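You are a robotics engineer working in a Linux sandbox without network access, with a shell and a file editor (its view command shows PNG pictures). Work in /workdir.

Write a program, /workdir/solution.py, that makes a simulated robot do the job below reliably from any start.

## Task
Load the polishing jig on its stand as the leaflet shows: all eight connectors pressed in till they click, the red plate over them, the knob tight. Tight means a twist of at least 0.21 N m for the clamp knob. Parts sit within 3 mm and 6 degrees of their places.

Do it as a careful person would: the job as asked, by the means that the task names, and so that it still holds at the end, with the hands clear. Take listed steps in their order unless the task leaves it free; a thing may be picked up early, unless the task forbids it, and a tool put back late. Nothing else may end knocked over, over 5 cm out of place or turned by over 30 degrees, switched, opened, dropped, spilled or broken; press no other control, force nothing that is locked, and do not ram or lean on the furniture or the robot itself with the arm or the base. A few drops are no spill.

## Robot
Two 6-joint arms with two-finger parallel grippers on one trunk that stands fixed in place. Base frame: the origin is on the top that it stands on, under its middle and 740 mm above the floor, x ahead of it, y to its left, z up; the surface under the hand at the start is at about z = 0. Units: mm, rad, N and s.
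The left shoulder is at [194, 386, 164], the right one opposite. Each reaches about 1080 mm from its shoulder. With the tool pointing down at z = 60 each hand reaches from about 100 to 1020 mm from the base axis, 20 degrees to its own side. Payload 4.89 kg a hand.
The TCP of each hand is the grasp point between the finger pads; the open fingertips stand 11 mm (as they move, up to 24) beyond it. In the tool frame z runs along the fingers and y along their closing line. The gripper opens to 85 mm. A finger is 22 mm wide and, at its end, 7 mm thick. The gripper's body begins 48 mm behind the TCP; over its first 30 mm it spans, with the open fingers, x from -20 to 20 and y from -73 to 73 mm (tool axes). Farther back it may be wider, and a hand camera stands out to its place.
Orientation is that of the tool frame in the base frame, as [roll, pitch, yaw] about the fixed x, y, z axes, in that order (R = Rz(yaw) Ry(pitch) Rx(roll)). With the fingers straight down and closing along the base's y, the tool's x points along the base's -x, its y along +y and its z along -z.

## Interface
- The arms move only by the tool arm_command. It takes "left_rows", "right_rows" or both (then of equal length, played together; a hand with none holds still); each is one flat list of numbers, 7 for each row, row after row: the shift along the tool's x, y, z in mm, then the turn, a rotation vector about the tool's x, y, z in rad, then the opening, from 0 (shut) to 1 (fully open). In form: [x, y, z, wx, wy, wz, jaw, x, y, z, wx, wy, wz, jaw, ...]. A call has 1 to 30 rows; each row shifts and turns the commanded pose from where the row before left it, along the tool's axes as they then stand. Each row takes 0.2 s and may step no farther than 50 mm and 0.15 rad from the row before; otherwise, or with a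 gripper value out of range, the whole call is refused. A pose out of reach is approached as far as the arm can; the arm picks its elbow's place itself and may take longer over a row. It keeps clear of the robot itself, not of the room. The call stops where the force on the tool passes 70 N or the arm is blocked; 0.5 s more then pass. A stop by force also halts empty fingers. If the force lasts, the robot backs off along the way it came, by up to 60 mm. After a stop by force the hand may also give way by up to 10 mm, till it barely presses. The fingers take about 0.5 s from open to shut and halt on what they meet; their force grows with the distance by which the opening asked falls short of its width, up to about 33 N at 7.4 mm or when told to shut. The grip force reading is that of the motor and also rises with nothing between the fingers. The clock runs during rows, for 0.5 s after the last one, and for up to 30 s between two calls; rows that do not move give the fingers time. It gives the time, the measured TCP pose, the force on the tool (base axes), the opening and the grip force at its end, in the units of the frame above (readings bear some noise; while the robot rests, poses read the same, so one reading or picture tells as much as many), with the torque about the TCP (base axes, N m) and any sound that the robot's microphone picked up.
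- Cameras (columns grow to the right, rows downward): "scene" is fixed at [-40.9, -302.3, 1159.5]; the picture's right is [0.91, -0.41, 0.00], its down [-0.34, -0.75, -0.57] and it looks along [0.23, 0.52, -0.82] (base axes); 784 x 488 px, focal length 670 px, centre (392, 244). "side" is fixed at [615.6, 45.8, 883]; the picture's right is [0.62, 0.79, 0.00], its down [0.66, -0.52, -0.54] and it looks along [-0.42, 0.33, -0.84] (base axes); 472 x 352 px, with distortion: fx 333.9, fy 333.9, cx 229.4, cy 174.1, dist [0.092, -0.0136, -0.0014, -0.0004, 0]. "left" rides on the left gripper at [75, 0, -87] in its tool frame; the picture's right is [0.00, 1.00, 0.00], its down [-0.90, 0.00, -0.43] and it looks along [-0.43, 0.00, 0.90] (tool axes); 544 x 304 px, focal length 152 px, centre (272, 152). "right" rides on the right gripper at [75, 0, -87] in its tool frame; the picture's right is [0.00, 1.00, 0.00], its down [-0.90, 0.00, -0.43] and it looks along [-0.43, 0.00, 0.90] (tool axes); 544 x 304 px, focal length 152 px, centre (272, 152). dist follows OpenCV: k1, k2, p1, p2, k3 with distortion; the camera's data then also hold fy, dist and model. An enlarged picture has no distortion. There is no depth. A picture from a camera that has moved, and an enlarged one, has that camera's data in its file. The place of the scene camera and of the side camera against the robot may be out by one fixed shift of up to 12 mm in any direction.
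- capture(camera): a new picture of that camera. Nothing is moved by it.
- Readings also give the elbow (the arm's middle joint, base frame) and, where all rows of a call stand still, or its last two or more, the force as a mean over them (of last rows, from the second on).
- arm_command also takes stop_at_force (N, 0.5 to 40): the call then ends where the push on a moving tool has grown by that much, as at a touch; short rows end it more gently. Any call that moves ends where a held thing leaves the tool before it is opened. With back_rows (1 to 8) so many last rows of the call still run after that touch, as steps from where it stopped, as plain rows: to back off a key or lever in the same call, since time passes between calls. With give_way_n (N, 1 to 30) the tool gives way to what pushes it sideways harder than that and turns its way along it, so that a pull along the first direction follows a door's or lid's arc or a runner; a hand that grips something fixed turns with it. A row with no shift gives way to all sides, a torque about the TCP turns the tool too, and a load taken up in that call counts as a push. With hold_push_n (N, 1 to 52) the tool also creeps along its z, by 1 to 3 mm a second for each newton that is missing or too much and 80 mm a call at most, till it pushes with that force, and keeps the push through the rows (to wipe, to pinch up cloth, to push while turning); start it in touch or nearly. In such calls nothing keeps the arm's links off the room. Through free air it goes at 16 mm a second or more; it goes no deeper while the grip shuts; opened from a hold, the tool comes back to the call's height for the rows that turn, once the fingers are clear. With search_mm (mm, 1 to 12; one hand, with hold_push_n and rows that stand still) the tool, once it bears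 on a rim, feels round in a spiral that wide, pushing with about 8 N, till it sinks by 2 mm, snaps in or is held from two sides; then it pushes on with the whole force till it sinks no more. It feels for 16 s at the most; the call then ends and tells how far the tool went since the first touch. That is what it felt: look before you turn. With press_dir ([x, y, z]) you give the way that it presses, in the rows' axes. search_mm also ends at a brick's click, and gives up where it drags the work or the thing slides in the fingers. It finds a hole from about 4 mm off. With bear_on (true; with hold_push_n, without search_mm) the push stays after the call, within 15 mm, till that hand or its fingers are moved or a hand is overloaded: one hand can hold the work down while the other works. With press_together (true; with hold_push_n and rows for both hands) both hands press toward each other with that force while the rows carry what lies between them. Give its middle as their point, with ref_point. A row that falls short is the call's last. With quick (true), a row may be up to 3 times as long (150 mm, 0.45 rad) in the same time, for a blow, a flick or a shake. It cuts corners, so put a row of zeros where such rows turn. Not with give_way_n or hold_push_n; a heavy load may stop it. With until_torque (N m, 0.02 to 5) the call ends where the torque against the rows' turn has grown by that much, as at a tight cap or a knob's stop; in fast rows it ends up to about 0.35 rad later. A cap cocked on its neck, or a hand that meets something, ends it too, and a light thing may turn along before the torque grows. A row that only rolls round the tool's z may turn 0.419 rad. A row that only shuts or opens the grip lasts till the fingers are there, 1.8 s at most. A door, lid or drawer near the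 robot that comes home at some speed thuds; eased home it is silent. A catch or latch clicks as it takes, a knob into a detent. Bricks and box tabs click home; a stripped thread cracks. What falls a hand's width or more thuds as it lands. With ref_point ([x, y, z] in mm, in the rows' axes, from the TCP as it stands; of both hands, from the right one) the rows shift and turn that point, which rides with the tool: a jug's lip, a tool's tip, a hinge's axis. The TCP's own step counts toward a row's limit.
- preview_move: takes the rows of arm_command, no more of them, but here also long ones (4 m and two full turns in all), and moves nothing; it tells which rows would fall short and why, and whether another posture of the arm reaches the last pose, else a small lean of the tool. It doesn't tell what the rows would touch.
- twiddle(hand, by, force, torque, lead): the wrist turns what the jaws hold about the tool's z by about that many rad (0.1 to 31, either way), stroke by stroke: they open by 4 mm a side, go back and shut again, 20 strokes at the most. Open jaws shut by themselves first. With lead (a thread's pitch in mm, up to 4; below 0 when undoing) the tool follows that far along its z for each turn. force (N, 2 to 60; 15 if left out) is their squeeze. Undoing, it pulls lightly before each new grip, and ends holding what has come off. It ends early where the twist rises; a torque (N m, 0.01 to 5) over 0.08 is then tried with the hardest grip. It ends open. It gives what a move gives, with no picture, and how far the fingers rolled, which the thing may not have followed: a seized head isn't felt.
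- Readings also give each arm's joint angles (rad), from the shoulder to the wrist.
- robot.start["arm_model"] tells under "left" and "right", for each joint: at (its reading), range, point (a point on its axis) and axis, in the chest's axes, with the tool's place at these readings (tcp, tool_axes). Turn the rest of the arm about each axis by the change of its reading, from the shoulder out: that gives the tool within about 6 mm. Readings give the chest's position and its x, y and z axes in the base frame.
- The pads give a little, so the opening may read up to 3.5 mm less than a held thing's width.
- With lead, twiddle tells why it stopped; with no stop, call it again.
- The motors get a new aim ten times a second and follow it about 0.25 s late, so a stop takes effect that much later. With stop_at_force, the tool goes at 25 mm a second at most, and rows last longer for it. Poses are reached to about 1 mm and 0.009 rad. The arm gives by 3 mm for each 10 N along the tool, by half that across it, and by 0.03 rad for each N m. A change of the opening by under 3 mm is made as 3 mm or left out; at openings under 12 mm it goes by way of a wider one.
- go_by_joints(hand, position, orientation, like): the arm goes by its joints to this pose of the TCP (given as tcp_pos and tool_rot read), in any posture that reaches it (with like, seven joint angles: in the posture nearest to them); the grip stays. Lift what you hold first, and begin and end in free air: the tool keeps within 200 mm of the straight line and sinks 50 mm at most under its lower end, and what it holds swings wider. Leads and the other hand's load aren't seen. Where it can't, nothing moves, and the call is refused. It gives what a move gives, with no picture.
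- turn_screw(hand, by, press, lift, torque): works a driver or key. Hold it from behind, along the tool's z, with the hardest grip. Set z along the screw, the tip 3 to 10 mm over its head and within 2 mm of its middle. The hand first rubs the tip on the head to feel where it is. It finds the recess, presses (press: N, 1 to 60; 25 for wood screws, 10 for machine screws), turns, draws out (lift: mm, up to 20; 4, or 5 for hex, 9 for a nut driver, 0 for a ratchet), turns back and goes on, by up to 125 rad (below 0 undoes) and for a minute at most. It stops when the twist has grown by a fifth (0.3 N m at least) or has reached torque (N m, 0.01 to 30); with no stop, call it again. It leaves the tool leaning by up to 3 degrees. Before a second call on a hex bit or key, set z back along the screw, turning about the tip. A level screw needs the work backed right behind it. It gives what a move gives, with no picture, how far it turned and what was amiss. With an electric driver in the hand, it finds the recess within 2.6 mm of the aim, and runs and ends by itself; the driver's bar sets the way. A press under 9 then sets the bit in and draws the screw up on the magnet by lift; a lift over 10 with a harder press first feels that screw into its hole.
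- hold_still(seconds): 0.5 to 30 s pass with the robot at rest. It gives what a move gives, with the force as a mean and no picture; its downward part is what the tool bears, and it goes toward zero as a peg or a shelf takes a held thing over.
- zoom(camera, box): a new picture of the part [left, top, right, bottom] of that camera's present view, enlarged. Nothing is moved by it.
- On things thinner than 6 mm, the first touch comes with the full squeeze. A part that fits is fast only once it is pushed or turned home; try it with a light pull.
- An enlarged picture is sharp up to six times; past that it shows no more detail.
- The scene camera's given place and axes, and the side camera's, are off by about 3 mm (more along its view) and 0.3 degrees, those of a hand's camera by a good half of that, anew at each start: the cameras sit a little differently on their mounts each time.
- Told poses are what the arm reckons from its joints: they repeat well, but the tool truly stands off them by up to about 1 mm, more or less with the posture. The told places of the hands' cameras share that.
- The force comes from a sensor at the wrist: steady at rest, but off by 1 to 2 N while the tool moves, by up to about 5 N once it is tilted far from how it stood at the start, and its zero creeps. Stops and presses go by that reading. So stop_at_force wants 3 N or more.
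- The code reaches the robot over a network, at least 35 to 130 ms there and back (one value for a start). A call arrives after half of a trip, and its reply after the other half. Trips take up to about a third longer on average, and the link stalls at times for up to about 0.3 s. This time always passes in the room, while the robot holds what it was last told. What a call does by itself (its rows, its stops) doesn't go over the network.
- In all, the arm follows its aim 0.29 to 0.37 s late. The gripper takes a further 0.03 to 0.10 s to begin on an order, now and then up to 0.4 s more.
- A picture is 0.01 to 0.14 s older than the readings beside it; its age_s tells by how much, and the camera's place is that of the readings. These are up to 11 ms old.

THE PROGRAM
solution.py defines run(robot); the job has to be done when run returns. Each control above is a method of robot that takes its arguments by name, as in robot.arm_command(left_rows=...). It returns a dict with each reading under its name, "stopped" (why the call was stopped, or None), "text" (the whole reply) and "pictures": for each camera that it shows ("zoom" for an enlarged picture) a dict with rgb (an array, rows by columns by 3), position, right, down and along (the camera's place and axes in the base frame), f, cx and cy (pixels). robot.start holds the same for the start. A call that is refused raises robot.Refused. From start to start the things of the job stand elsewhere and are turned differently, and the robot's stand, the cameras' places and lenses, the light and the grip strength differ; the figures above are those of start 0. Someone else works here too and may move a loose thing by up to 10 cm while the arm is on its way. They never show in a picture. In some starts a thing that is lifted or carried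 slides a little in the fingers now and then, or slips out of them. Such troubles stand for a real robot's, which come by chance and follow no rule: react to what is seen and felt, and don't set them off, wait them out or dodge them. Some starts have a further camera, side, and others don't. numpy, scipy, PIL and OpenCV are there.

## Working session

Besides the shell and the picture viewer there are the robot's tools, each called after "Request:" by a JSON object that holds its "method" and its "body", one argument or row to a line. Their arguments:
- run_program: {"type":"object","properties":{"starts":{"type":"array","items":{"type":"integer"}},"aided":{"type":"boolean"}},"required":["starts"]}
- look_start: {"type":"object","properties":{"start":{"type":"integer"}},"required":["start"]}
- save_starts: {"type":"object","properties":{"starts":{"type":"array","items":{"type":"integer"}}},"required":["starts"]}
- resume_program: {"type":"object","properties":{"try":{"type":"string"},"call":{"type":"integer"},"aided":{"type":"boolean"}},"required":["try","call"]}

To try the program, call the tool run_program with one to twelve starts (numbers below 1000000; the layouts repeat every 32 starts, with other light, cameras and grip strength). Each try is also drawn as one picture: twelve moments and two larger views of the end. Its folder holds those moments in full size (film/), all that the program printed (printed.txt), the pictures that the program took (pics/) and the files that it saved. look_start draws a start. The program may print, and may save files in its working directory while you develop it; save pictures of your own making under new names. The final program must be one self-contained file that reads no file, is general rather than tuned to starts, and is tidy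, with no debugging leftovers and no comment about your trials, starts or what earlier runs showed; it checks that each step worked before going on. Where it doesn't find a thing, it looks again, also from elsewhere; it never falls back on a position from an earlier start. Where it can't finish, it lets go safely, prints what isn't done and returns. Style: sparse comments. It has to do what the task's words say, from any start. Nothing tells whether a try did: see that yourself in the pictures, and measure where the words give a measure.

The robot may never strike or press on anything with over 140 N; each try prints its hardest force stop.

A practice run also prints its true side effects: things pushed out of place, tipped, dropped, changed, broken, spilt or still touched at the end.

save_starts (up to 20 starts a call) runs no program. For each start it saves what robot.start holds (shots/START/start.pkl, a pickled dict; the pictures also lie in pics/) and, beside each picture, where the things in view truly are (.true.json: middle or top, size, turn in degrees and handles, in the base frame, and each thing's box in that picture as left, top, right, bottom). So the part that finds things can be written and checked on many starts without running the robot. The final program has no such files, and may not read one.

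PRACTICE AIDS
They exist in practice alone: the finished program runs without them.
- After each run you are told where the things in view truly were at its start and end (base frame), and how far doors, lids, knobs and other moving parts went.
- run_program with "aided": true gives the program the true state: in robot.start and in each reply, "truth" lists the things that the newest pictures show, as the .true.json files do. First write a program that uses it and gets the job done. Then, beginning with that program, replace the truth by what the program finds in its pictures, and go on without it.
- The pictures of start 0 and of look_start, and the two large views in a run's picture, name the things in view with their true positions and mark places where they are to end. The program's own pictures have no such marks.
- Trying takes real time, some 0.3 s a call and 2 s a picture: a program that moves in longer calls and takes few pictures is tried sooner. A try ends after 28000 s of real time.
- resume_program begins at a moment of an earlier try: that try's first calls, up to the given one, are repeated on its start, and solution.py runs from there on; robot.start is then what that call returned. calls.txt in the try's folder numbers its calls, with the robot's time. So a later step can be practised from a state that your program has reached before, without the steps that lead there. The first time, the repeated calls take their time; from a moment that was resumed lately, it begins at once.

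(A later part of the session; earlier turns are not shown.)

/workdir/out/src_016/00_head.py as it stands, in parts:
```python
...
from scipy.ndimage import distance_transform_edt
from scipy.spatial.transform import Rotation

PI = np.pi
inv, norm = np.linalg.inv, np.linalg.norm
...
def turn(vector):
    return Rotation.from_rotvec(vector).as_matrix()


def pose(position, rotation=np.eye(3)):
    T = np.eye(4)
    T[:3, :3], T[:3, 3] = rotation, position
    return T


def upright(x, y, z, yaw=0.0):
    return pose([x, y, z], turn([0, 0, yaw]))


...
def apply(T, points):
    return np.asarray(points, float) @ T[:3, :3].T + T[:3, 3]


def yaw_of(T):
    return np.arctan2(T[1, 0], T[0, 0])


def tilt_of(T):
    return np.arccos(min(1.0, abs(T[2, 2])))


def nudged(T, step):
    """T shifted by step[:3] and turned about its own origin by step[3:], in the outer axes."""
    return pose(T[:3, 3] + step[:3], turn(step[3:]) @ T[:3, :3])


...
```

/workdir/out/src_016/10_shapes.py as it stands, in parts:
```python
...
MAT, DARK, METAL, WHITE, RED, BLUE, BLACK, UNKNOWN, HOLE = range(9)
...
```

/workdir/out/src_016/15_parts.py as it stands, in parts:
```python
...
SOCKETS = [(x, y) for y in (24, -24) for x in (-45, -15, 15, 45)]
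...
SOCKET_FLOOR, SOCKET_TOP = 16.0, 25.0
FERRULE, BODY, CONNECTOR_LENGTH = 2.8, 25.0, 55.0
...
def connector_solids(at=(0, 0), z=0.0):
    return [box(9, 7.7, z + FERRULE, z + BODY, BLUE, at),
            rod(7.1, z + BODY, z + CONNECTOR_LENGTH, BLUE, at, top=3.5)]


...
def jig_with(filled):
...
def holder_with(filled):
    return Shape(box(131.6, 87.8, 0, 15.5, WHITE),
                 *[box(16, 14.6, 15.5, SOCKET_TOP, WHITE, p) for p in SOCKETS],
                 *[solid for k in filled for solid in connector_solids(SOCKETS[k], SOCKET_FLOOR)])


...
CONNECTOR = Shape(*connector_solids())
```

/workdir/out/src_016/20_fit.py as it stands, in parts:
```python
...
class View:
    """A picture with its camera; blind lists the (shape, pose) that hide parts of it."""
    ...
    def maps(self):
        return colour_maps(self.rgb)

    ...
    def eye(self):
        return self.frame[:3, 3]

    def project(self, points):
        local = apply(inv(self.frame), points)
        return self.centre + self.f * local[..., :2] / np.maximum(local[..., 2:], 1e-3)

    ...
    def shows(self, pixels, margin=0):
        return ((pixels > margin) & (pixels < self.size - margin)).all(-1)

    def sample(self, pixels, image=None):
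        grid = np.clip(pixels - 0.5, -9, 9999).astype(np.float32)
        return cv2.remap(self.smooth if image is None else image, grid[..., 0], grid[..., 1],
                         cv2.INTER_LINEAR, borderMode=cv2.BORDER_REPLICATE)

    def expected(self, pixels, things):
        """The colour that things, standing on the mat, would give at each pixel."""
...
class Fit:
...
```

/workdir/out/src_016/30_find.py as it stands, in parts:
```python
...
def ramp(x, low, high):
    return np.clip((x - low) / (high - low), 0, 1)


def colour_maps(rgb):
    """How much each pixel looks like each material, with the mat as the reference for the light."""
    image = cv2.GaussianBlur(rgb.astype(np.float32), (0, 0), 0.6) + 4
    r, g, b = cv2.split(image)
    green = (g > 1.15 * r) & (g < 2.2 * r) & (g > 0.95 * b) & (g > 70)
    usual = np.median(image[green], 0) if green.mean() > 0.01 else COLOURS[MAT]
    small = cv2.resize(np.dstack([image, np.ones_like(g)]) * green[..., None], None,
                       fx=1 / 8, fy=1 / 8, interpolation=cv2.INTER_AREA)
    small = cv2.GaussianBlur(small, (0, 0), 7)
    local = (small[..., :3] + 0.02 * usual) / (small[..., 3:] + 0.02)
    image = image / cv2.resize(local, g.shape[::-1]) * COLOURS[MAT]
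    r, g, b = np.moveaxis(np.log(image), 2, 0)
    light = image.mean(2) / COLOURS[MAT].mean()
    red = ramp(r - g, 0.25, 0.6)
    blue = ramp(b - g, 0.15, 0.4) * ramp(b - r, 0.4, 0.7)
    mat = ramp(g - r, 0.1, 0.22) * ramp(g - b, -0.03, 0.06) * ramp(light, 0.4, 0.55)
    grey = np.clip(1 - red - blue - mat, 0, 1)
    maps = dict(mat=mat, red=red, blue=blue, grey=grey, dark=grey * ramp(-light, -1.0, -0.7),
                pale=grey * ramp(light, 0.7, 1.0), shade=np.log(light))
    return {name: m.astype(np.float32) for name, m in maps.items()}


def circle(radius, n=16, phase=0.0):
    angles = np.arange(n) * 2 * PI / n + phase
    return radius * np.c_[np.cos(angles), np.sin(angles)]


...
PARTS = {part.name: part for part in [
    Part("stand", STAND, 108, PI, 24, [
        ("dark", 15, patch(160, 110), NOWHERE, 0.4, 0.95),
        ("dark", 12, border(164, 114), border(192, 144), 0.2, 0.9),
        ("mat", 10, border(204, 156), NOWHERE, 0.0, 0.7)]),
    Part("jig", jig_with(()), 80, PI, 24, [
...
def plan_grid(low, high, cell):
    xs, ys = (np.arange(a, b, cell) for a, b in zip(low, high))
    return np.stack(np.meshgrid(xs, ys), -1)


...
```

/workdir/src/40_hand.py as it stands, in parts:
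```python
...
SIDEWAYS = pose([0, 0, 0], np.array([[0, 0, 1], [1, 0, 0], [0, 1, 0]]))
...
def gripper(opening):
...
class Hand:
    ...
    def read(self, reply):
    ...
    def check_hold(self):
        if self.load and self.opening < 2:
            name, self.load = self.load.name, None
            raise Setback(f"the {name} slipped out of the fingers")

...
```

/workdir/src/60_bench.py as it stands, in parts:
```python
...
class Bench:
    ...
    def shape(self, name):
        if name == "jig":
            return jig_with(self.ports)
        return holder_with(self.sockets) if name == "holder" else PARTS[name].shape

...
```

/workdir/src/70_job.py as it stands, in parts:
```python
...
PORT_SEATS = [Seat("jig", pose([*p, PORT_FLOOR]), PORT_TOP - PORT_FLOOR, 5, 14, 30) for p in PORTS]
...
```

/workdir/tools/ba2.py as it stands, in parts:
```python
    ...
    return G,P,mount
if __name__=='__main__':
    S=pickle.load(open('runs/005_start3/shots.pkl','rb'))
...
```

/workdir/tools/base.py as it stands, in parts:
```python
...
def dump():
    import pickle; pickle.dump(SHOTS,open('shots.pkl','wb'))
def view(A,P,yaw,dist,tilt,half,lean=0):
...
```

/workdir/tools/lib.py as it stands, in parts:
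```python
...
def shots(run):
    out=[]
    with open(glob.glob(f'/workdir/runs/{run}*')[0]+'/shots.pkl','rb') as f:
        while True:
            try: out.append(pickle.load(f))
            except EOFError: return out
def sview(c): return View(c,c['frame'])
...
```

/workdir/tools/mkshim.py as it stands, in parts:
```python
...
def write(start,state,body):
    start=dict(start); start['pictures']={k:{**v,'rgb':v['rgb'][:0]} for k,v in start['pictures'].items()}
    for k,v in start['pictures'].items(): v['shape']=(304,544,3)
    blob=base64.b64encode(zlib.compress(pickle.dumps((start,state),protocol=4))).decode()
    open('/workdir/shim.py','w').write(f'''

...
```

```bash
cd /workdir && ls runs | tail -14 && cat > tools/stray_data.py <<'EOF'
from lib import *
def strays():
    out=[]
    for d in sorted(glob.glob('/workdir/runs/*/strays.pkl')):
        run=d.split('/')[3]
        S=None
        with open(d,'rb') as f:
            while True:
                try: r=pickle.load(f)
                except EOFError: break
                if S is None:
                    S=[]
                    with open(os.path.dirname(d)+'/shots.pkl','rb') as g:
                        while True:
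                            try: S.append(pickle.load(g))
                            except EOFError: break
                r['run']=run; r['W']=S[r['wide']]; r['V']=[S[i] for i in r['views']]
                out.append(r)
    return out
if __name__=='__main__':
    ims=[]
    for k,r in enumerate(strays()):
        t=r['truth']; print(k,r['run'],r['lost'][:3,3],{a:b for a,b in t.items() if a not in('name','box')},len(r['V']))
        row=[cv2.resize(c['rgb'],(408,228),interpolation=cv2.INTER_AREA) for c in [r['W']]+r['V']]
        while len(row)<4: row.append(row[0]*0)
        im=np.hstack(row); cv2.putText(im,str(k),(4,20),0,.7,(255,255,0),2); ims.append(im)
    print([c['rgb'].shape for c in r['V']],r['W']['rgb'].shape)
    for j in range(0,len(ims),6): cv2.imwrite(f'/workdir/out/strays{j//6}.png',np.vstack(ims[j:j+6])[...,::-1])
EOF
cd tools && python3 stray_data.py
```

```text
016_start30
016_start4
016_start7
016_start9
017_start0
017_start1
017_start11
017_start12
017_start17
017_start18
017_start3
017_start4
017_start7
017_start9
0 017_start0 [163.46 183.7  106.03] {'centre': [162.0, 184.0, 44.0], 'size': [9.0, 8.0, 55.0], 'yaw': -71.0, 'tilt': 0, 'foot_top_z': [16.0, 71.0]} 3
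1 017_start0 [242.38 263.89 106.  ] {'centre': [211.0, 256.0, 19.0], 'size': [9.0, 8.0, 55.0], 'yaw': -50.0, 'tilt': 57, 'foot_top_z': [0.0, 37.0]} 3
2 017_start0 [260.24 321.45 106.12] {'centre': [174.0, 337.0, 5.0], 'size': [9.0, 8.0, 55.0], 'yaw': 166.0, 'tilt': 90, 'foot_top_z': [0.0, 9.0]} 3
3 017_start0 [263.29 293.26 106.  ] {'centre': [202.0, 305.0, 5.0], 'size': [9.0, 8.0, 55.0], 'yaw': -54.0, 'tilt': 90, 'foot_top_z': [0.0, 9.0]} 3
4 017_start1 [ 290.12 -275.83  106.  ] {'centre': [268.0, -315.0, 20.0], 'size': [9.0, 8.0, 55.0], 'yaw': -8.0, 'tilt': 90, 'foot_top_z': [16.0, 24.0]} 3
5 017_start1 [ 280.44 -182.59  106.2 ] {'centre': [271.0, -179.0, 8.0], 'size': [9.0, 8.0, 55.0], 'yaw': -101.0, 'tilt': 83, 'foot_top_z': [0.0, 16.0]} 3
6 017_start1 [264.09 -94.42 106.  ] {'centre': [206.0, -107.0, 4.0], 'size': [9.0, 8.0, 55.0], 'yaw': 163.0, 'tilt': 90, 'foot_top_z': [0.0, 8.0]} 3
7 017_start11 [254.28 336.49 106.  ] {'centre': [286.0, 344.0, 12.0], 'size': [9.0, 8.0, 55.0], 'yaw': 51.0, 'tilt': 110, 'foot_top_z': [-2.0, 26.0]} 3
8 017_start11 [267.03 469.47 106.11] {'centre': [268.0, 457.0, 28.0], 'size': [9.0, 8.0, 55.0], 'yaw': -94.0, 'tilt': 0, 'foot_top_z': [0.0, 55.0]} 3
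9 017_start11 [229.57 514.95 106.  ] {'centre': [231.0, 452.0, 4.0], 'size': [9.0, 8.0, 55.0], 'yaw': 2.0, 'tilt': 90, 'foot_top_z': [0.0, 8.0]} 3
10 017_start11 [272.88 429.17 106.  ] {'centre': [276.0, 418.0, 28.0], 'size': [9.0, 8.0, 55.0], 'yaw': -95.0, 'tilt': 0, 'foot_top_z': [0.0, 55.0]} 3
11 017_start12 [250.52 325.21 106.  ] {'centre': [273.0, 321.0, 5.0], 'size': [9.0, 8.0, 55.0], 'yaw': 12.0, 'tilt': 90, 'foot_top_z': [0.0, 9.0]} 3
12 017_start12 [260.65 420.   106.23] {'centre': [256.0, 376.0, 34.0], 'size': [9.0, 8.0, 55.0], 'yaw': 48.0, 'tilt': 90, 'foot_top_z': [30.0, 38.0]} 3
13 017_start12 [235.22 349.31 106.04] {'centre': [229.0, 334.0, 28.0], 'size': [9.0, 8.0, 55.0], 'yaw': -99.0, 'tilt': 0, 'foot_top_z': [0.0, 55.0]} 3
14 017_start12 [228.6 329.  106. ] {'centre': [254.0, 318.0, 13.0], 'size': [9.0, 8.0, 55.0], 'yaw': -92.0, 'tilt': 90, 'foot_top_z': [9.0, 17.0]} 3
15 017_start3 [250.5 510.7 199.2] {'centre': [222.0, 499.0, 59.0], 'size': [9.0, 8.0, 55.0], 'yaw': 90.0, 'tilt': 0, 'foot_top_z': [31.0, 86.0]} 2
16 017_start4 [ 250.5 -324.   200.5] {'centre': [250.0, -325.0, 44.0], 'size': [9.0, 8.0, 55.0], 'yaw': -66.0, 'tilt': 0, 'foot_top_z': [16.0, 71.0]} 3
[(304, 544, 3), (304, 544, 3), (304, 544, 3)] (304, 544, 3)
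```

View /workdir/out/strays0.png

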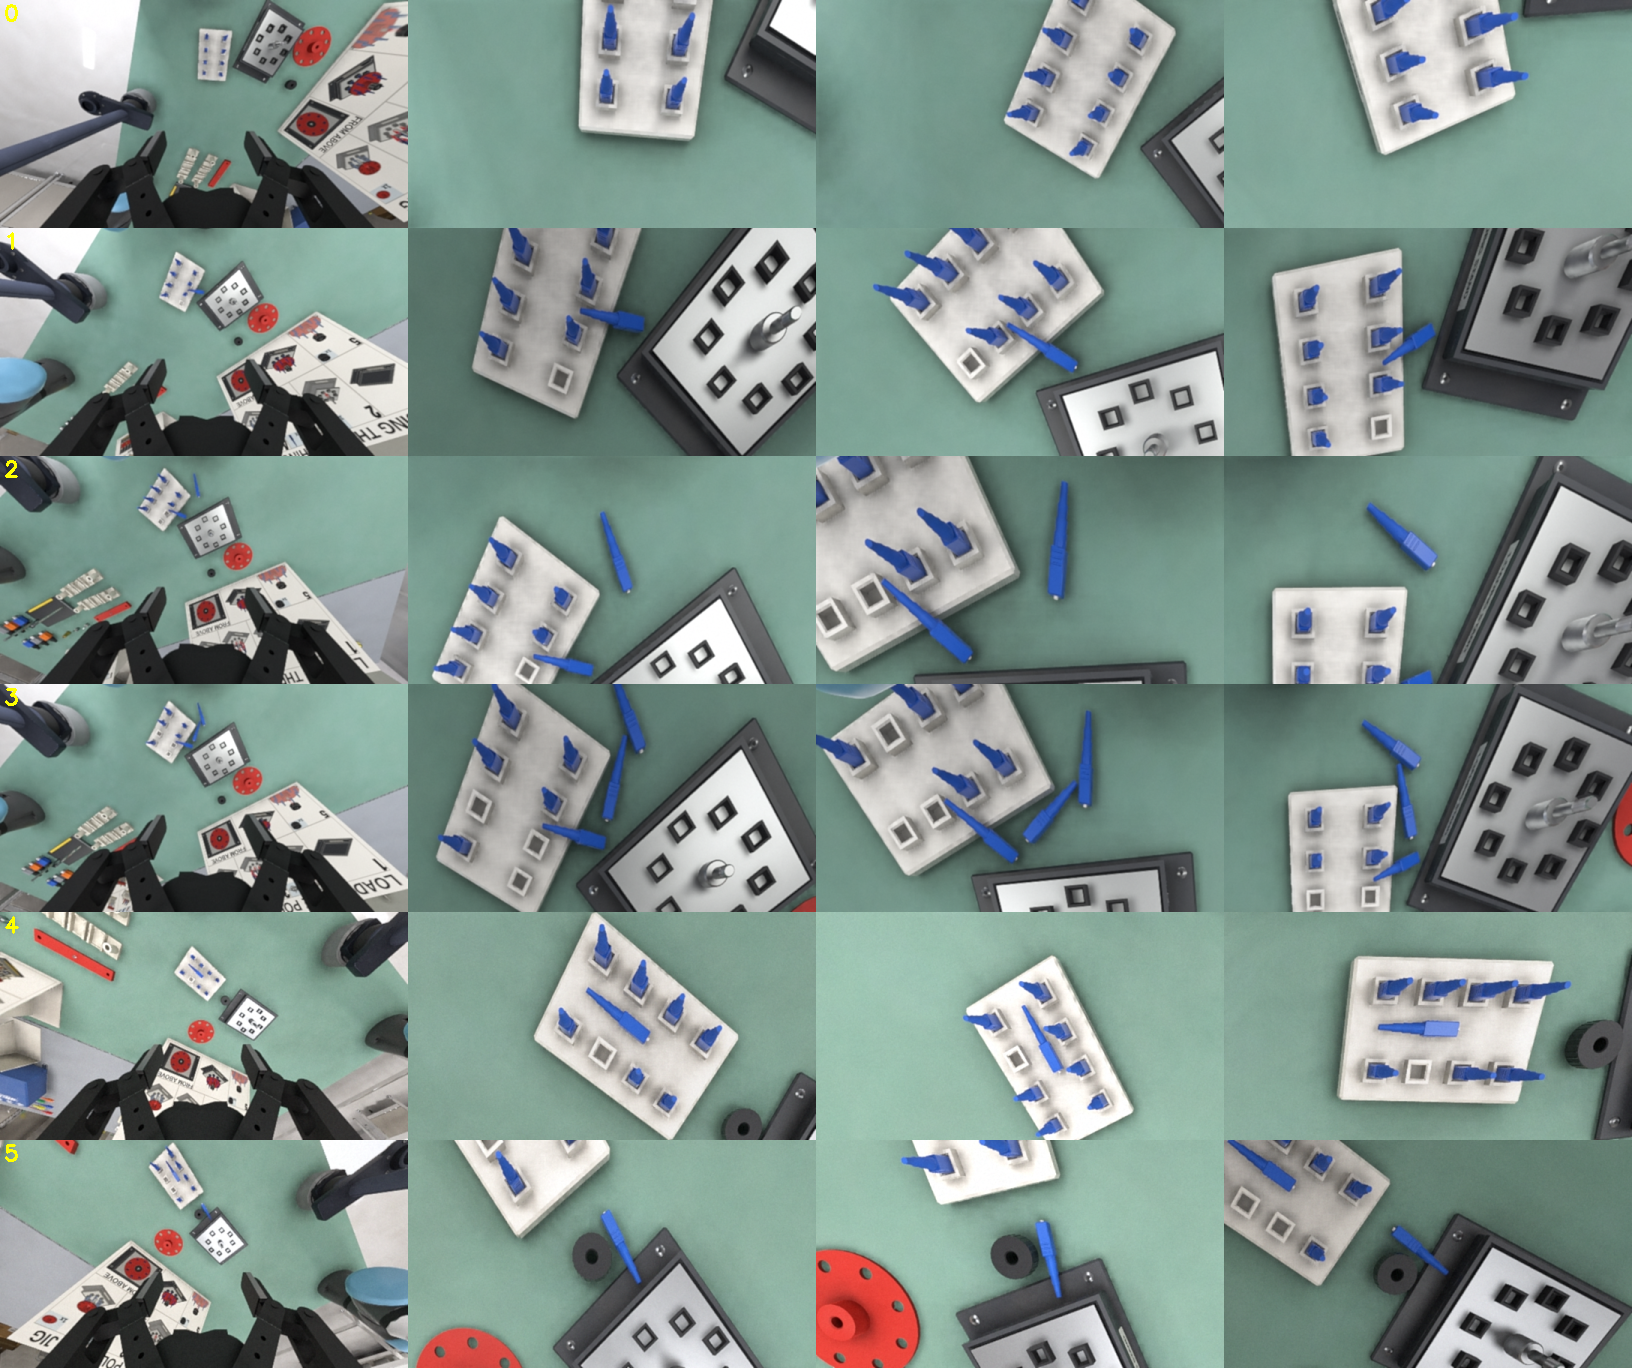

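View /workdir/out/strays1.png

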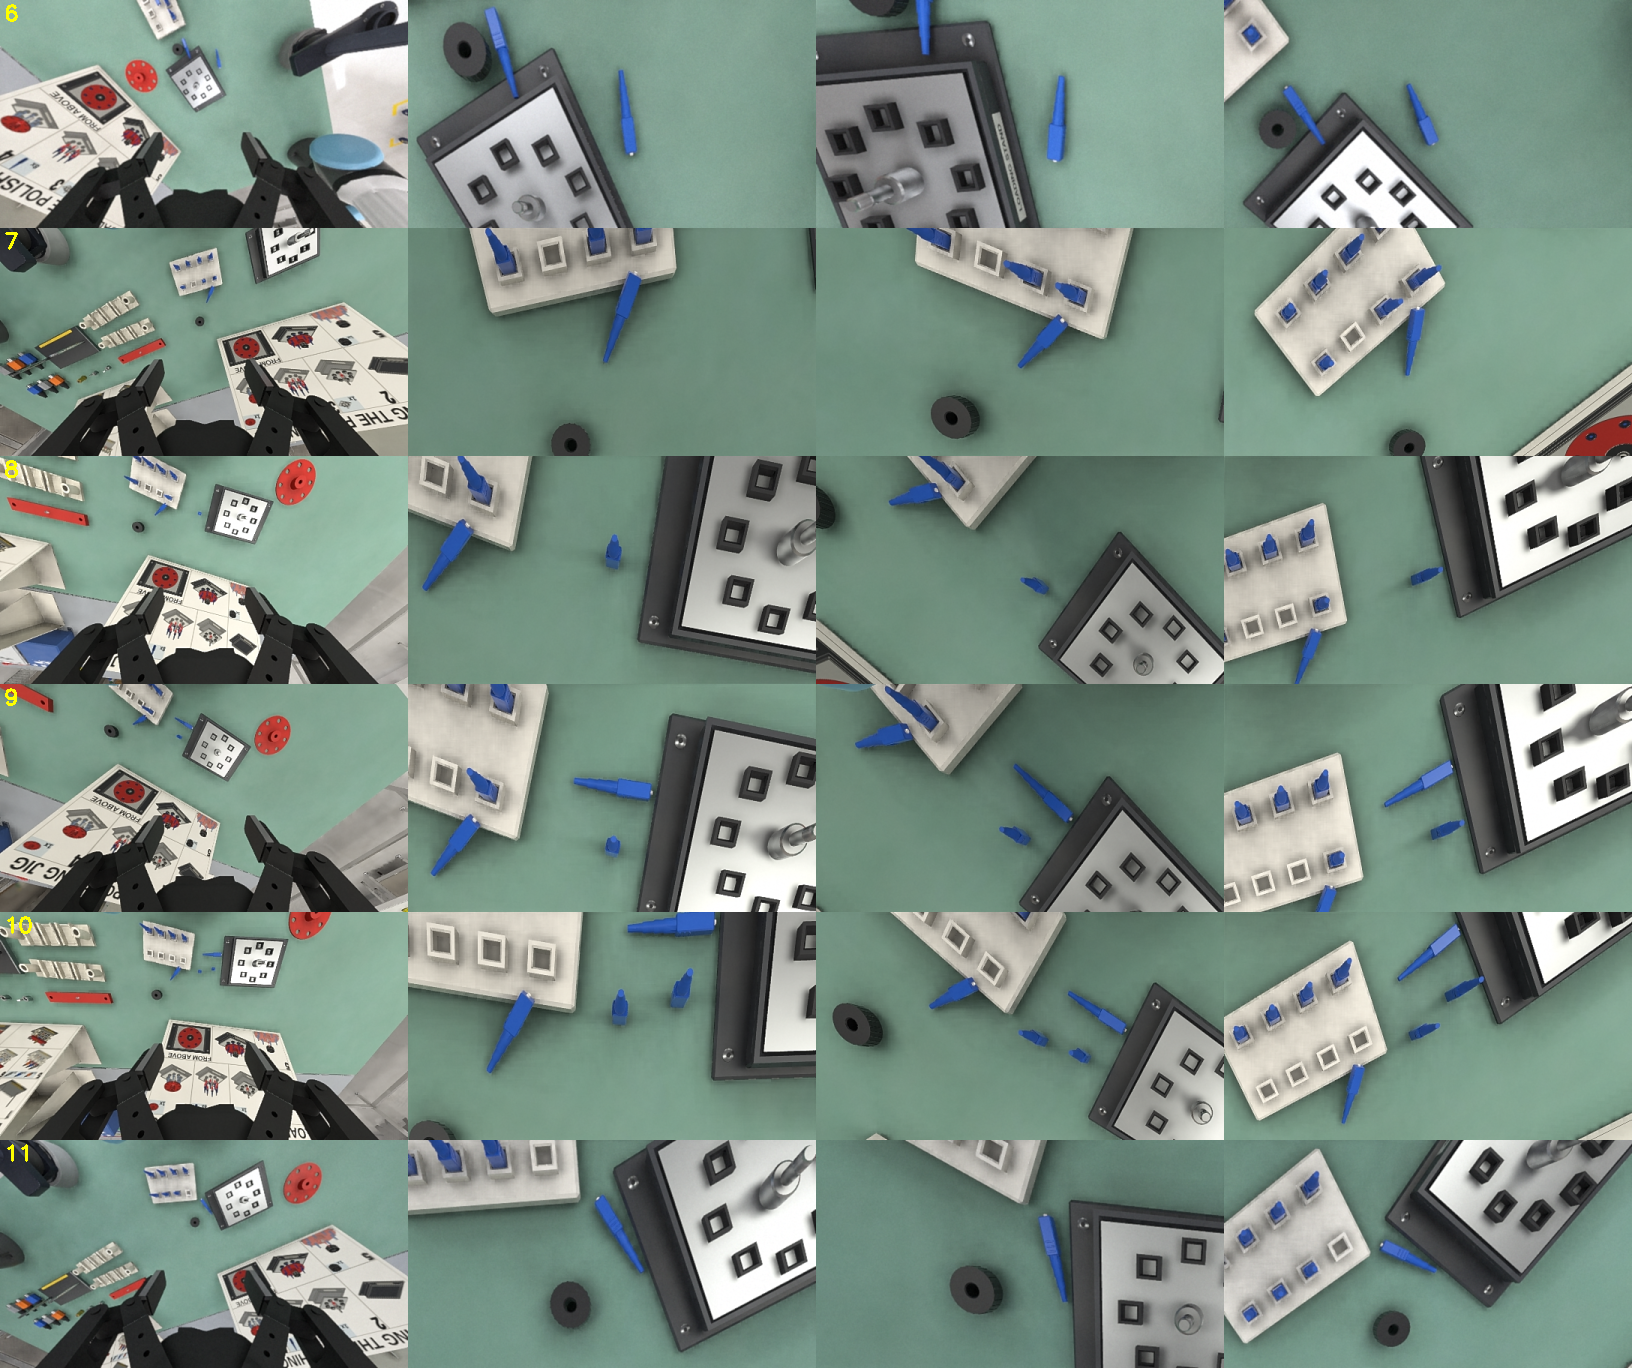

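View /workdir/out/strays2.png

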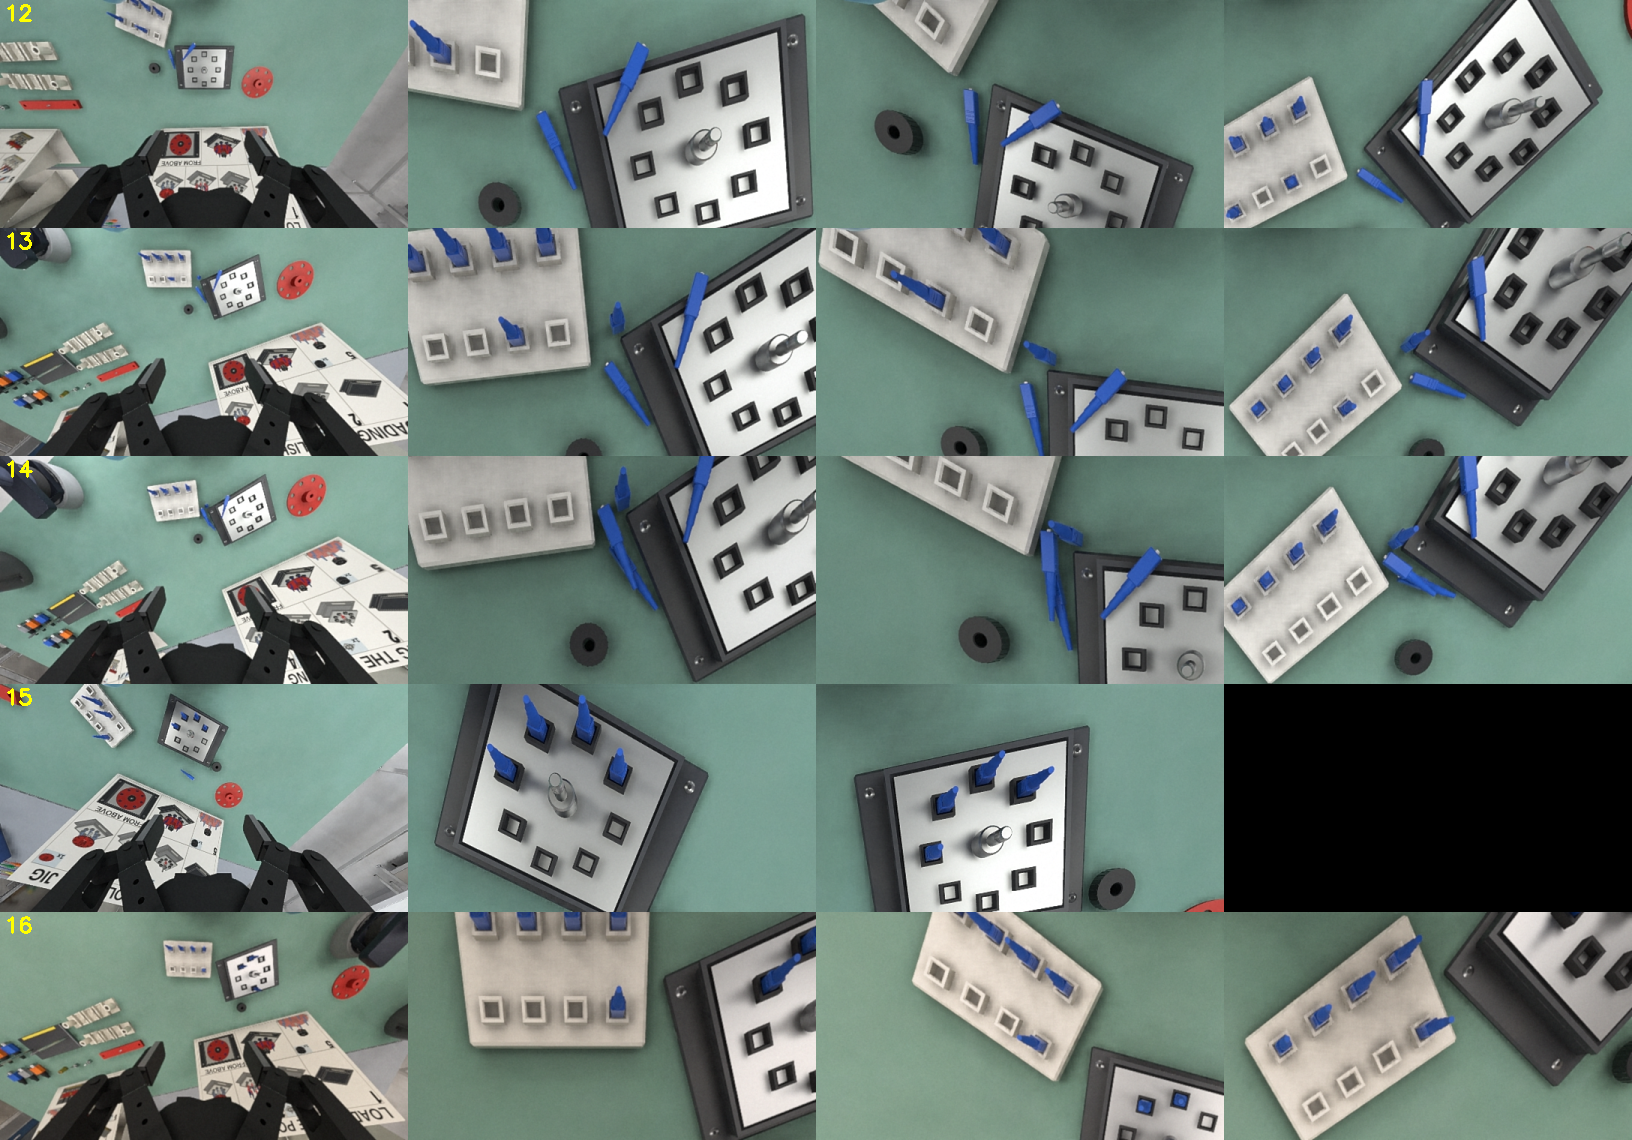

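```bash
cd /workdir && for d in runs/01[2-7]*; do n=$(grep -c 'gripped' $d/log.txt 2>/dev/null); s=$(grep -h 'SETBACK' $d/log.txt 2>/dev/null | sed 's/SETBACK load_//; s/ out of the fingers//' | sort | uniq -c | tr -s ' ' | tr '\n' ';'); echo "$(basename $d) picks=$n $s $(head -c 150 $d/printed.txt | tr '\n' ' ')"; done
```

```text
012_start1 picks=0  
013_start1 picks=10  Not done: the knob can't be picked up 
014_start1 picks=1  
015_start11 picks=11  
015_start14 picks=11  
015_start18 picks=11  2 knob the knob has moved; 
015_start3 picks=0  Not done: the right arm can't get to its place 
015_start7 picks=10  Not done: neither arm can bring the knob to its place 
015_start9 picks=0  Not done: the right arm can't get to its place 
016_start0 picks=10  Not done: the plate isn't in its place 
016_start12 picks=9  Not done: a connector doesn't click 
016_start17 picks=1  Not done: it doesn't go into its place 
016_start20 picks=11  
016_start22 picks=8  5 connector the left arm was held up; Not done: neither arm can bring a connector to a free port 
016_start26 picks=5  5 connector the holder has moved; 5 connector the left arm was held up; Not done: the holder has moved 
016_start28 picks=11  
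016_start3 picks=4  1 connector it slipped; 1 connector the left arm was held up; 1 jig it slipped; Not done: connector slipped 
016_start30 picks=11  
016_start4 picks=10  4 connector the holder has moved; Not done: the plate isn't in its place 
016_start7 picks=10  Not done: the plate isn't in its place 
016_start9 picks=2  5 connector the left arm was held up; Not done: the left arm was held up 
017_start0 picks=5  4 connector slipped; Not done: connector slipped 
017_start1 picks=4  3 connector slipped; 2 connector the holder has moved; Not done: the holder has moved 
017_start11 picks=5  4 connector slipped; Not done: connector slipped 
017_start12 picks=6  4 connector slipped; 1 jig the fingers missed the jig; Not done: connector slipped 
017_start17 picks=11  
017_start18 picks=6  5 connector the connector doesn't go into its place; Not done: the connector doesn't go into its place 
017_start3 picks=6  1 connector the connector slipped; Not done: connector slipped 
017_start4 picks=5  1 connector the connector slipped; 3 connector the holder has moved; Not done: connector slipped 
017_start7 picks=9  1 connector the connector slipped; Traceback (most recent call last):   File "solution.py", line 1414, in attempt     return step()   File "solution.py", line 1309, in load_connector   
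017_start9 picks=11  
```

```bash
cd /workdir && python3 - <<'EOF'
import glob,re,numpy as np
for d in sorted(glob.glob('runs/01[5-7]*')):
    try: L=open(d+'/log.txt').read().split('\n')
    except: continue
    step=None;o={0:[],1:[]};i=None;oth=[]
    for l in L:
        if l.startswith('STEP'): step=l.split()[1]
        if l.startswith('PLAN'):
            w=l.split(); i=int(w[3]) if w[3].isdigit() else None
        if 'gripped' in l:
            v=float(l.split()[1])
            if step=='load_connector' and i is not None: o[i%2].append(v)
            else: oth.append(v)
    print(d[5:],'7.7:',o[0],'9:',o[1],oth)
EOF
```

```text
015_start11 7.7: [8.2, 8.2] 9: [8.8, 8.8, 8.8, 8.8, 8.8, 8.8] [18.0, 26.9, 29.9]
015_start14 7.7: [7.9, 7.9, 7.9, 7.9, 7.9, 7.9] 9: [8.9, 8.9] [17.2, 26.1, 30.0]
015_start18 7.7: [8.2, 8.2, 8.2, 8.2, 8.2, 8.2] 9: [8.8, 8.8] [17.7, 27.9, 29.2]
015_start3 7.7: [] 9: [] []
015_start7 7.7: [8.0, 8.0, 8.0, 8.0, 8.0, 8.0] 9: [8.8, 8.8] [18.0, 26.9]
015_start9 7.7: [] 9: [] []
016_start0 7.7: [8.2, 8.2, 8.2, 8.2, 8.2, 8.2, 8.2] 9: [8.8] [17.3, 25.8]
016_start12 7.7: [8.2, 8.2, 8.2, 8.2, 8.2] 9: [9.0, 9.0, 9.0] [17.9]
016_start17 7.7: [] 9: [] [17.6]
016_start20 7.7: [8.0, 8.0, 8.0, 8.0] 9: [9.2, 9.2, 8.8, 8.8] [18.0, 26.8, 29.6]
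016_start22 7.7: [8.1, 8.1, 8.1] 9: [8.7, 9.2, 9.2, 8.7] [17.9]
016_start26 7.7: [8.0] 9: [8.7, 8.7, 8.7] [17.3]
016_start28 7.7: [8.1, 8.1, 8.1] 9: [8.7, 8.7, 9.3, 8.7, 8.7] [18.0, 27.9, 30.0]
016_start3 7.7: [] 9: [8.7, 9.3] [18.0, 18.0]
016_start30 7.7: [8.0, 8.0, 8.0, 8.0, 8.0, 8.0] 9: [8.8, 8.8] [17.6, 26.0, 29.1]
016_start4 7.7: [] 9: [8.8, 8.8, 8.8, 8.8, 9.1, 9.1, 8.8, 8.8] [17.6, 26.9]
016_start7 7.7: [8.0, 8.0, 8.0, 8.0, 8.0, 8.0, 8.0] 9: [8.8] [18.0, 26.9]
016_start9 7.7: [] 9: [9.2] [17.2]
017_start0 7.7: [8.2, 8.2, 8.2, 8.2] 9: [] [17.3]
017_start1 7.7: [] 9: [8.8, 9.2, 8.8] [18.0]
017_start11 7.7: [] 9: [8.8, 8.8, 8.8, 9.2] [18.0]
017_start12 7.7: [] 9: [9.0, 9.0, 9.0, 9.0] [0.0, 17.9]
017_start17 7.7: [8.0, 8.0, 8.0, 8.0, 8.0, 8.0] 9: [8.8, 8.8] [17.6, 26.0, 30.0]
017_start18 7.7: [] 9: [8.8, 8.8, 8.8, 8.8, 8.8] [17.3]
017_start3 7.7: [8.1] 9: [8.7, 8.7, 8.7, 9.3] [18.0]
017_start4 7.7: [] 9: [8.8, 8.8, 8.8, 8.8] [17.6]
017_start7 7.7: [8.0, 8.0, 8.0, 8.0, 8.0, 8.0] 9: [8.8, 8.8] [18.0]
017_start9 7.7: [7.9, 7.9, 7.9] 9: [8.8, 9.2, 8.8, 9.2, 8.8] [17.2, 25.9, 29.2]
```

```bash
cd /workdir && cat > src/35_loose.py <<'EOF'


# ---------------------------------------------------------------- a connector that lies astray

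BODY_MIDDLE = pose([0, 0, 14])


def beyond(view, pixels, T):
    """How far the pixels lie outside the silhouette of a connector at T, in mm."""
    gaps = []
    for low, high, _ in connector_solids():
        corners = view.project(apply(T, np.vstack([low, high])))
        ring = corners[cv2.convexHull(corners.astype(np.float32), returnPoints=False).ravel()]
        normals = (np.roll(ring, -1, 0) - ring)[:, ::-1] * [1, -1]
        normals /= norm(normals, axis=1)[:, None] + 1e-9
        gaps.append((pixels @ normals.T - (ring * normals).sum(1)).max(1))
    return np.min(gaps, 0) * apply(inv(view.frame), T[:3, 3])[2] / view.f


class OddBlue:
    """The blue in a view that the known connectors don't account for."""

    def __init__(self, view, connectors, things):
        self.view, self.things = view, things
        self.pixels = plan_grid((0.5, 0.5), view.size, 1)
        self.known = np.zeros(self.pixels.shape[:2], bool)
        for T in connectors:
            near = self.around(T, 45)
            self.known[near] |= beyond(view, self.pixels[near], T) < 2.5
        self.blue = view.maps["blue"] * ~self.known

    def around(self, T, radius):
        middle = apply(T, [0, 0, CONNECTOR_LENGTH / 2])
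        scale = self.view.f / max(50, apply(inv(self.view.frame), middle)[2])
        return norm(self.pixels - self.view.project(middle), axis=2) < radius * scale

    def blobs(self):
        """Where each patch of blue would lie if it were a little above the bench."""
        _, _, stats, middles = cv2.connectedComponentsWithStats((self.blue > 0.4).astype(np.uint8))
        rays = self.view.rays(middles[1:] + 0.5)
        depth = (20 - self.view.eye[2]) / np.minimum(rays[:, 2], -1e-3)
        area = stats[1:, cv2.CC_STAT_AREA] * (depth / self.view.f) ** 2
        return (self.view.eye + rays * depth[:, None])[(area > 25) & (area < 1200)]

    def at(self, points):
        pixels = self.view.project(points)
        return self.view.sample(pixels, cv2.GaussianBlur(self.blue + np.float32(0.3) * self.known, (0, 0), 4)) * self.view.shows(pixels)

    def evidence(self, T, margin):
        """The pixels round a connector at T that can tell about it, and their blue."""
        near = self.around(T, 45) & ~self.known
        near[::2] = False
        pixels, blue = self.pixels[near], self.blue[near]
        near = beyond(self.view, pixels, T) < margin
        pixels, blue = pixels[near], blue[near]
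        own = self.view.expected(pixels, [(CONNECTOR, T)])
        hidden = (own[0] != MAT) & (self.view.expected(pixels, self.things)[1] <= own[1])
        return pixels[~hidden | (blue > 0.5)], blue[~hidden | (blue > 0.5)]


def pointing(axis):
    """A turn that takes z to the axis and keeps y level."""
    return turn([0, 0, np.arctan2(axis[1], axis[0])]) @ turn([0, np.arccos(np.clip(axis[2], -1, 1)), 0])


def fit_silhouette(sights, T, widths):
    """Moves a connector onto the blue, with edges of these softnesses in turn; the score is the overlap."""
    for width in widths:
        seen = [(sight.view, *sight.evidence(T, 4 + 6 * width)) for sight in sights]
        blue, middle = np.concatenate([s[2] for s in seen]), T @ BODY_MIDDLE

        def moved(step):
            return nudged(middle, step * [1, 1, 1, 0.05, 0.05, 0.05]) @ inv(BODY_MIDDLE)

        def cover(step):
            return np.concatenate([expit(-beyond(view, pixels, moved(step)) / width) for view, pixels, _ in seen])

        step = least_squares(lambda s: np.r_[cover(s - 1) - blue, 0.1 * (s - 1)], np.ones(6), diff_step=0.02, max_nfev=12).x - 1
        T, model = moved(step), cover(step)
    return Fit(T, np.minimum(model, blue).sum() / (np.maximum(model, blue).sum() + 1), int(blue.sum()))


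def fit_stray(sights, near):
    """The pose of a connector close to a point, from views of it from several sides."""
    level = plan_grid(near[:2] - 40, near[:2] + 40, 2).reshape(-1, 2)
    points = np.stack([np.c_[level, np.full(len(level), z)] for z in range(3, 70, 2)])
    votes = np.prod([sight.at(points) + 0.1 for sight in sights], 0)
    votes *= 1 - norm(level - near[:2], axis=1) / 150
    middle = points.reshape(-1, 3)[votes.argmax()]
    axes = np.array([[*heading * np.sin(tilt), np.cos(tilt)]
                     for tilt in np.arange(0, 2.2, PI / 16) for heading in circle(1, 1 + int(36 * np.sin(tilt)))])
    lines = middle + np.linspace(-8, 36, 12)[:, None] * axes[:, None]
    axis = axes[np.prod([sight.at(lines) + 0.1 for sight in sights], 0).sum(1).argmax()]
    starts = [pose(middle + along * axis, pointing(way)) @ inv(BODY_MIDDLE)
              for along, way in ((0, axis), (20, -axis), (0, (0, 0, 1)))]
    best = max((fit_silhouette(sights, T, (1.5, 0.7)) for T in starts), key=lambda f: f.score)
    return max((fit_silhouette(sights, best.T @ upright(0, 0, 0, roll), (0.5, 0.25)) for roll in np.arange(4) * PI / 4),
               key=lambda f: f.score)
EOF
sed -i 's/^from scipy.spatial.transform import Rotation/from scipy.optimize import least_squares\nfrom scipy.spatial.transform import Rotation\nfrom scipy.special import expit/' src/00_head.py
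cat > tools/t_stray.py <<'EOF'
from stray_data import *
old={};ims=[];RES=[]
for k,r in enumerate(strays()):
    t=r['truth']; w=r['where']
    things=[(jig_with(r['ports']) if n=='jig' else holder_with(r['sockets']) if n=='holder' else PARTS[n].shape,T) for n,T in w.items()]
    con=[w['holder']@pose([*SOCKETS[i],SOCKET_FLOOR]) for i in r['sockets']]+[w['jig']@PORT_SEATS[i].T for i in r['ports']]+old.setdefault(r['run'],[])
    def V(c): return View(c,c['frame'],[(gripper(round(c['w'])),c['tcp']@SIDEWAYS)])
    t0=time.time()
    b=OddBlue(V(r['W']),con,things).blobs(); mid=(w['holder'][:3,3]+w['jig'][:3,3])/2
    b=b[np.argsort(norm(b-mid,axis=1))]
    near=b[np.argmin(norm(b[:,:2]-t['centre'][:2],axis=1))]
    if k==15: print(k,b[:4]); continue
    sights=[OddBlue(V(c),con,things) for c in r['V']]
    f=fit_stray(sights,near); T=f.T
    print(k,'blobs',len(b),'first',b[0,:2],'near',near[:2],'| err',apply(T,[0,0,27.5])-t['centre'],'tilt %.0f/%d'%(np.degrees(np.arccos(T[2,2])),t['tilt']),'yaw %.0f/%d'%(np.degrees(yaw_of(T)),t['yaw']),'roll %.0f'%np.degrees(np.arctan2(T[2,1],-T[2,0])),'sc %.2f'%f.score,f.count,'%.1fs'%(time.time()-t0),flush=True)
    if tilt_of(T)>.2 or T[2,3]<8: old[r['run']].append(T)
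    RES.append(dict(k=k,T=T,r={a:r[a] for a in('where','sockets','ports','run')}))
    row=[]
    for s in sights:
        im=s.view.rgb.copy(); d=beyond(s.view,s.pixels.reshape(-1,2),T).reshape(304,544); im[np.abs(d)<.2]=(255,255,0)
        c=s.view.project(apply(T,[0,0,27.5])); row.append(cv2.getRectSubPix(im,(200,200),tuple(map(float,c))))
    ims.append(np.hstack(row))
while len(ims)%3: ims.append(ims[0]*0)
cv2.imwrite('/workdir/out/strayfit.png',np.vstack([np.hstack(ims[i:i+3]) for i in range(0,len(ims),3)])[...,::-1])
pickle.dump(RES,open('/workdir/out/strayfit.pkl','wb'))
EOF
cd tools && OMP_NUM_THREADS=1 python3 t_stray.py
```

```text
Traceback (most recent call last):
  File "/workdir/tools/t_stray.py", line 11, in <module>
    near=b[np.argmin(norm(b[:,:2]-t['centre'][:2],axis=1))]
           ~~~~~~~~~^^^^^^^^^^^^^^^^^^^^^^^^^^^^^^^^^^^^^^
ValueError: attempt to get argmin of an empty sequence
```

```bash
cd /workdir/tools && cat > /tmp/t.py <<'EOF'
import sys; sys.path.insert(0,'/workdir/tools')
from stray_data import *
S=strays(); ims=[]
for k in (0,8,13,16):
    r=S[k]; v=sview(r['W']); p=v.project(np.array(r['truth']['centre']))
    a=cv2.getRectSubPix(v.rgb,(60,60),tuple(map(float,p))); b=cv2.getRectSubPix(v.maps['blue'],(60,60),tuple(map(float,p)))
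    print(k,b[26:34,26:34].max(), a[28:32,28:32].reshape(-1,3).tolist()[:16])
    ims.append(np.vstack([cv2.resize(a,None,fx=5,fy=5,interpolation=0),cv2.resize(np.dstack([b*255]*3).astype(np.uint8),None,fx=5,fy=5,interpolation=0)]))
cv2.imwrite('/workdir/out/t.png',np.hstack(ims)[...,::-1])
EOF
python3 /tmp/t.py
```

```text
0 0.30422238 [[96, 104, 135], [68, 80, 124], [70, 82, 125], [102, 109, 139], [94, 102, 135], [67, 79, 128], [73, 87, 135], [109, 118, 152], [106, 112, 141], [83, 93, 134], [90, 100, 142], [122, 128, 158], [139, 141, 159], [129, 134, 159], [132, 137, 163], [149, 152, 170]]
8 0.99820024 [[75, 118, 193], [69, 113, 193], [67, 107, 174], [78, 114, 152], [69, 111, 182], [76, 118, 198], [68, 108, 177], [93, 129, 166], [78, 117, 163], [69, 108, 165], [53, 90, 140], [103, 138, 162], [117, 152, 167], [111, 146, 170], [94, 128, 149], [114, 147, 153]]
13 1.0 [[83, 115, 167], [77, 110, 168], [55, 86, 131], [58, 85, 110], [67, 100, 167], [63, 98, 173], [44, 77, 140], [42, 71, 112], [53, 85, 153], [41, 75, 152], [36, 69, 139], [49, 78, 129], [68, 99, 159], [50, 82, 151], [47, 78, 142], [61, 90, 138]]
16 0.9946767 [[95, 105, 146], [90, 106, 154], [90, 103, 147], [88, 94, 123], [73, 90, 144], [73, 97, 160], [74, 93, 151], [81, 90, 129], [72, 87, 137], [68, 86, 146], [70, 86, 139], [87, 93, 131], [91, 98, 131], [83, 92, 132], [82, 89, 126], [92, 94, 121]]
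```

View /workdir/out/t.png

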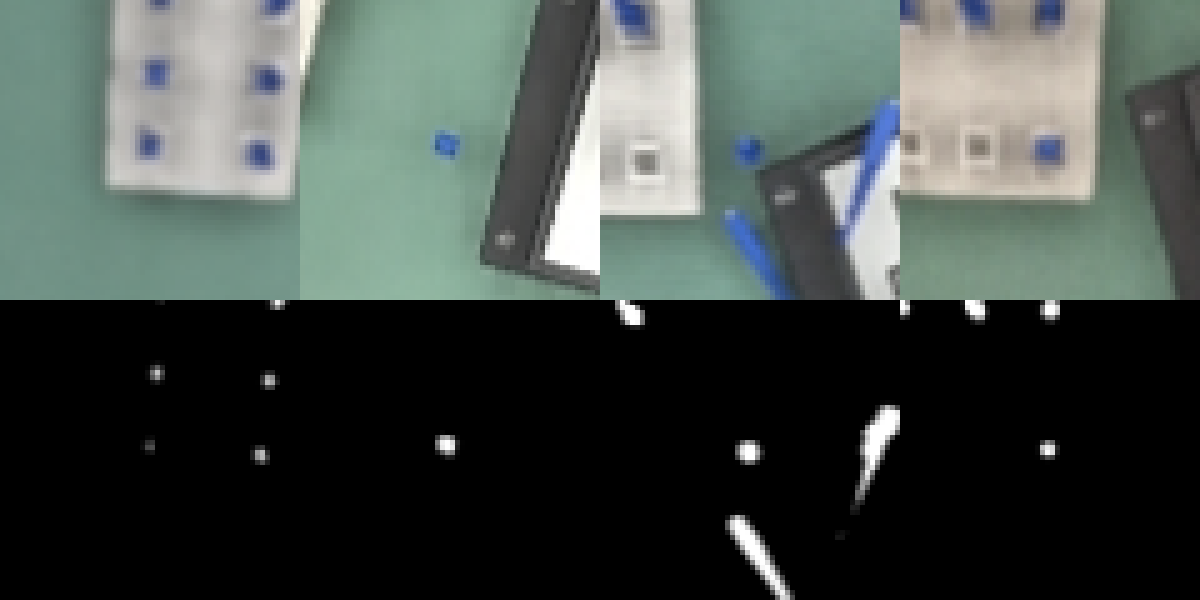

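```bash
cd /workdir && python3 - <<'EOF'
import re
p='src/30_find.py'; s=open(p).read()
s=s.replace("pale=grey * ramp(light, 0.7, 1.0), shade=np.log(light))","pale=grey * ramp(light, 0.7, 1.0), shade=np.log(light),\n                tint=ramp(image @ [-0.5, -0.5, 1], 22, 62))")
open(p,'w').write(s)
p='src/35_loose.py'; s=open(p).read()
s=s.replace('view.maps["blue"] * ~self.known','view.maps["tint"] * ~self.known')
open(p,'w').write(s)
EOF
cd tools && OMP_NUM_THREADS=1 python3 t_stray.py
```

```text
0 blobs 1 first [163.86 182.45] near [163.86 182.45] | err [ 1.34 -0.32  0.79] tilt 0/0 yaw 29/-71 roll -152 sc 0.80 923 2.4s
1 blobs 2 first [217.83 261.55] near [217.83 261.55] | err [ 2.04  1.08 -0.07] tilt 59/57 yaw -51/-50 roll 89 sc 0.84 2188 2.6s
2 blobs 2 first [179.42 336.99] near [179.42 336.99] | err [ 1.42  0.49 -1.6 ] tilt 91/90 yaw -27/166 roll 0 sc 0.87 3222 3.4s
3 blobs 3 first [205.84 303.11] near [205.84 303.11] | err [ 1.36 -0.16  1.24] tilt 92/90 yaw 19/-54 roll -6 sc 0.88 2225 2.3s
4 blobs 3 first [ 269.16 -306.47] near [ 269.16 -306.47] | err [0.5  1.29 0.58] tilt 92/90 yaw -8/-8 roll 85 sc 0.91 2182 2.4s
5 blobs 5 first [ 269.72 -182.57] near [ 269.72 -182.57] | err [-0.41  0.54  0.32] tilt 84/83 yaw 75/-101 roll -0 sc 0.88 2128 2.3s
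6 blobs 4 first [ 207.86 -103.63] near [ 207.86 -103.63] | err [-0.34  1.53  0.45] tilt 92/90 yaw -17/163 roll 84 sc 0.91 2246 2.4s
7 blobs 1 first [279.65 347.39] near [279.65 347.39] | err [-2.04 -0.28  1.42] tilt 110/110 yaw 52/51 roll 74 sc 0.90 2263 2.2s
8 blobs 3 first [266.83 456.54] near [266.83 456.54] | err [-0.74 -0.39  1.86] tilt 0/0 yaw 84/-94 roll -112 sc 0.88 814 1.8s
9 blobs 1 first [230.81 456.89] near [230.81 456.89] | err [-0.68 -0.4   2.86] tilt 91/90 yaw 2/2 roll 84 sc 0.89 2349 2.5s
10 blobs 1 first [275.14 417.16] near [275.14 417.16] | err [-0.67 -0.13  2.02] tilt 0/0 yaw 85/-95 roll -132 sc 0.87 837 1.9s
11 blobs 1 first [270.05 320.62] near [270.05 320.62] | err [ 0.78  0.26 -0.71] tilt 91/90 yaw -111/12 roll -1 sc 0.89 2280 2.4s
12 blobs 2 first [251.48 378.63] near [251.48 378.63] | err [-0.03  1.06 -0.98] tilt 91/90 yaw 48/48 roll 93 sc 0.91 2451 2.5s
13 blobs 1 first [230.2  333.74] near [230.2  333.74] | err [ 1.09  0.11 -0.69] tilt 0/0 yaw 81/-99 roll -136 sc 0.90 956 1.8s
14 blobs 1 first [239.02 318.85] near [239.02 318.85] | err [-0.12  0.22 -0.92] tilt 90/90 yaw -92/-92 roll -93 sc 0.91 1300 1.9s
15 [[ 362.7   507.49   20.  ]
 [ 973.8  -132.58   20.  ]
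 [1036.16 -144.56   20.  ]
 [1109.45 -153.42   20.  ]]
16 blobs 1 first [ 250.28 -324.24] near [ 250.28 -324.24] | err [0.07 0.35 0.33] tilt 0/0 yaw 109/-66 roll -105 sc 0.85 845 1.9s
```

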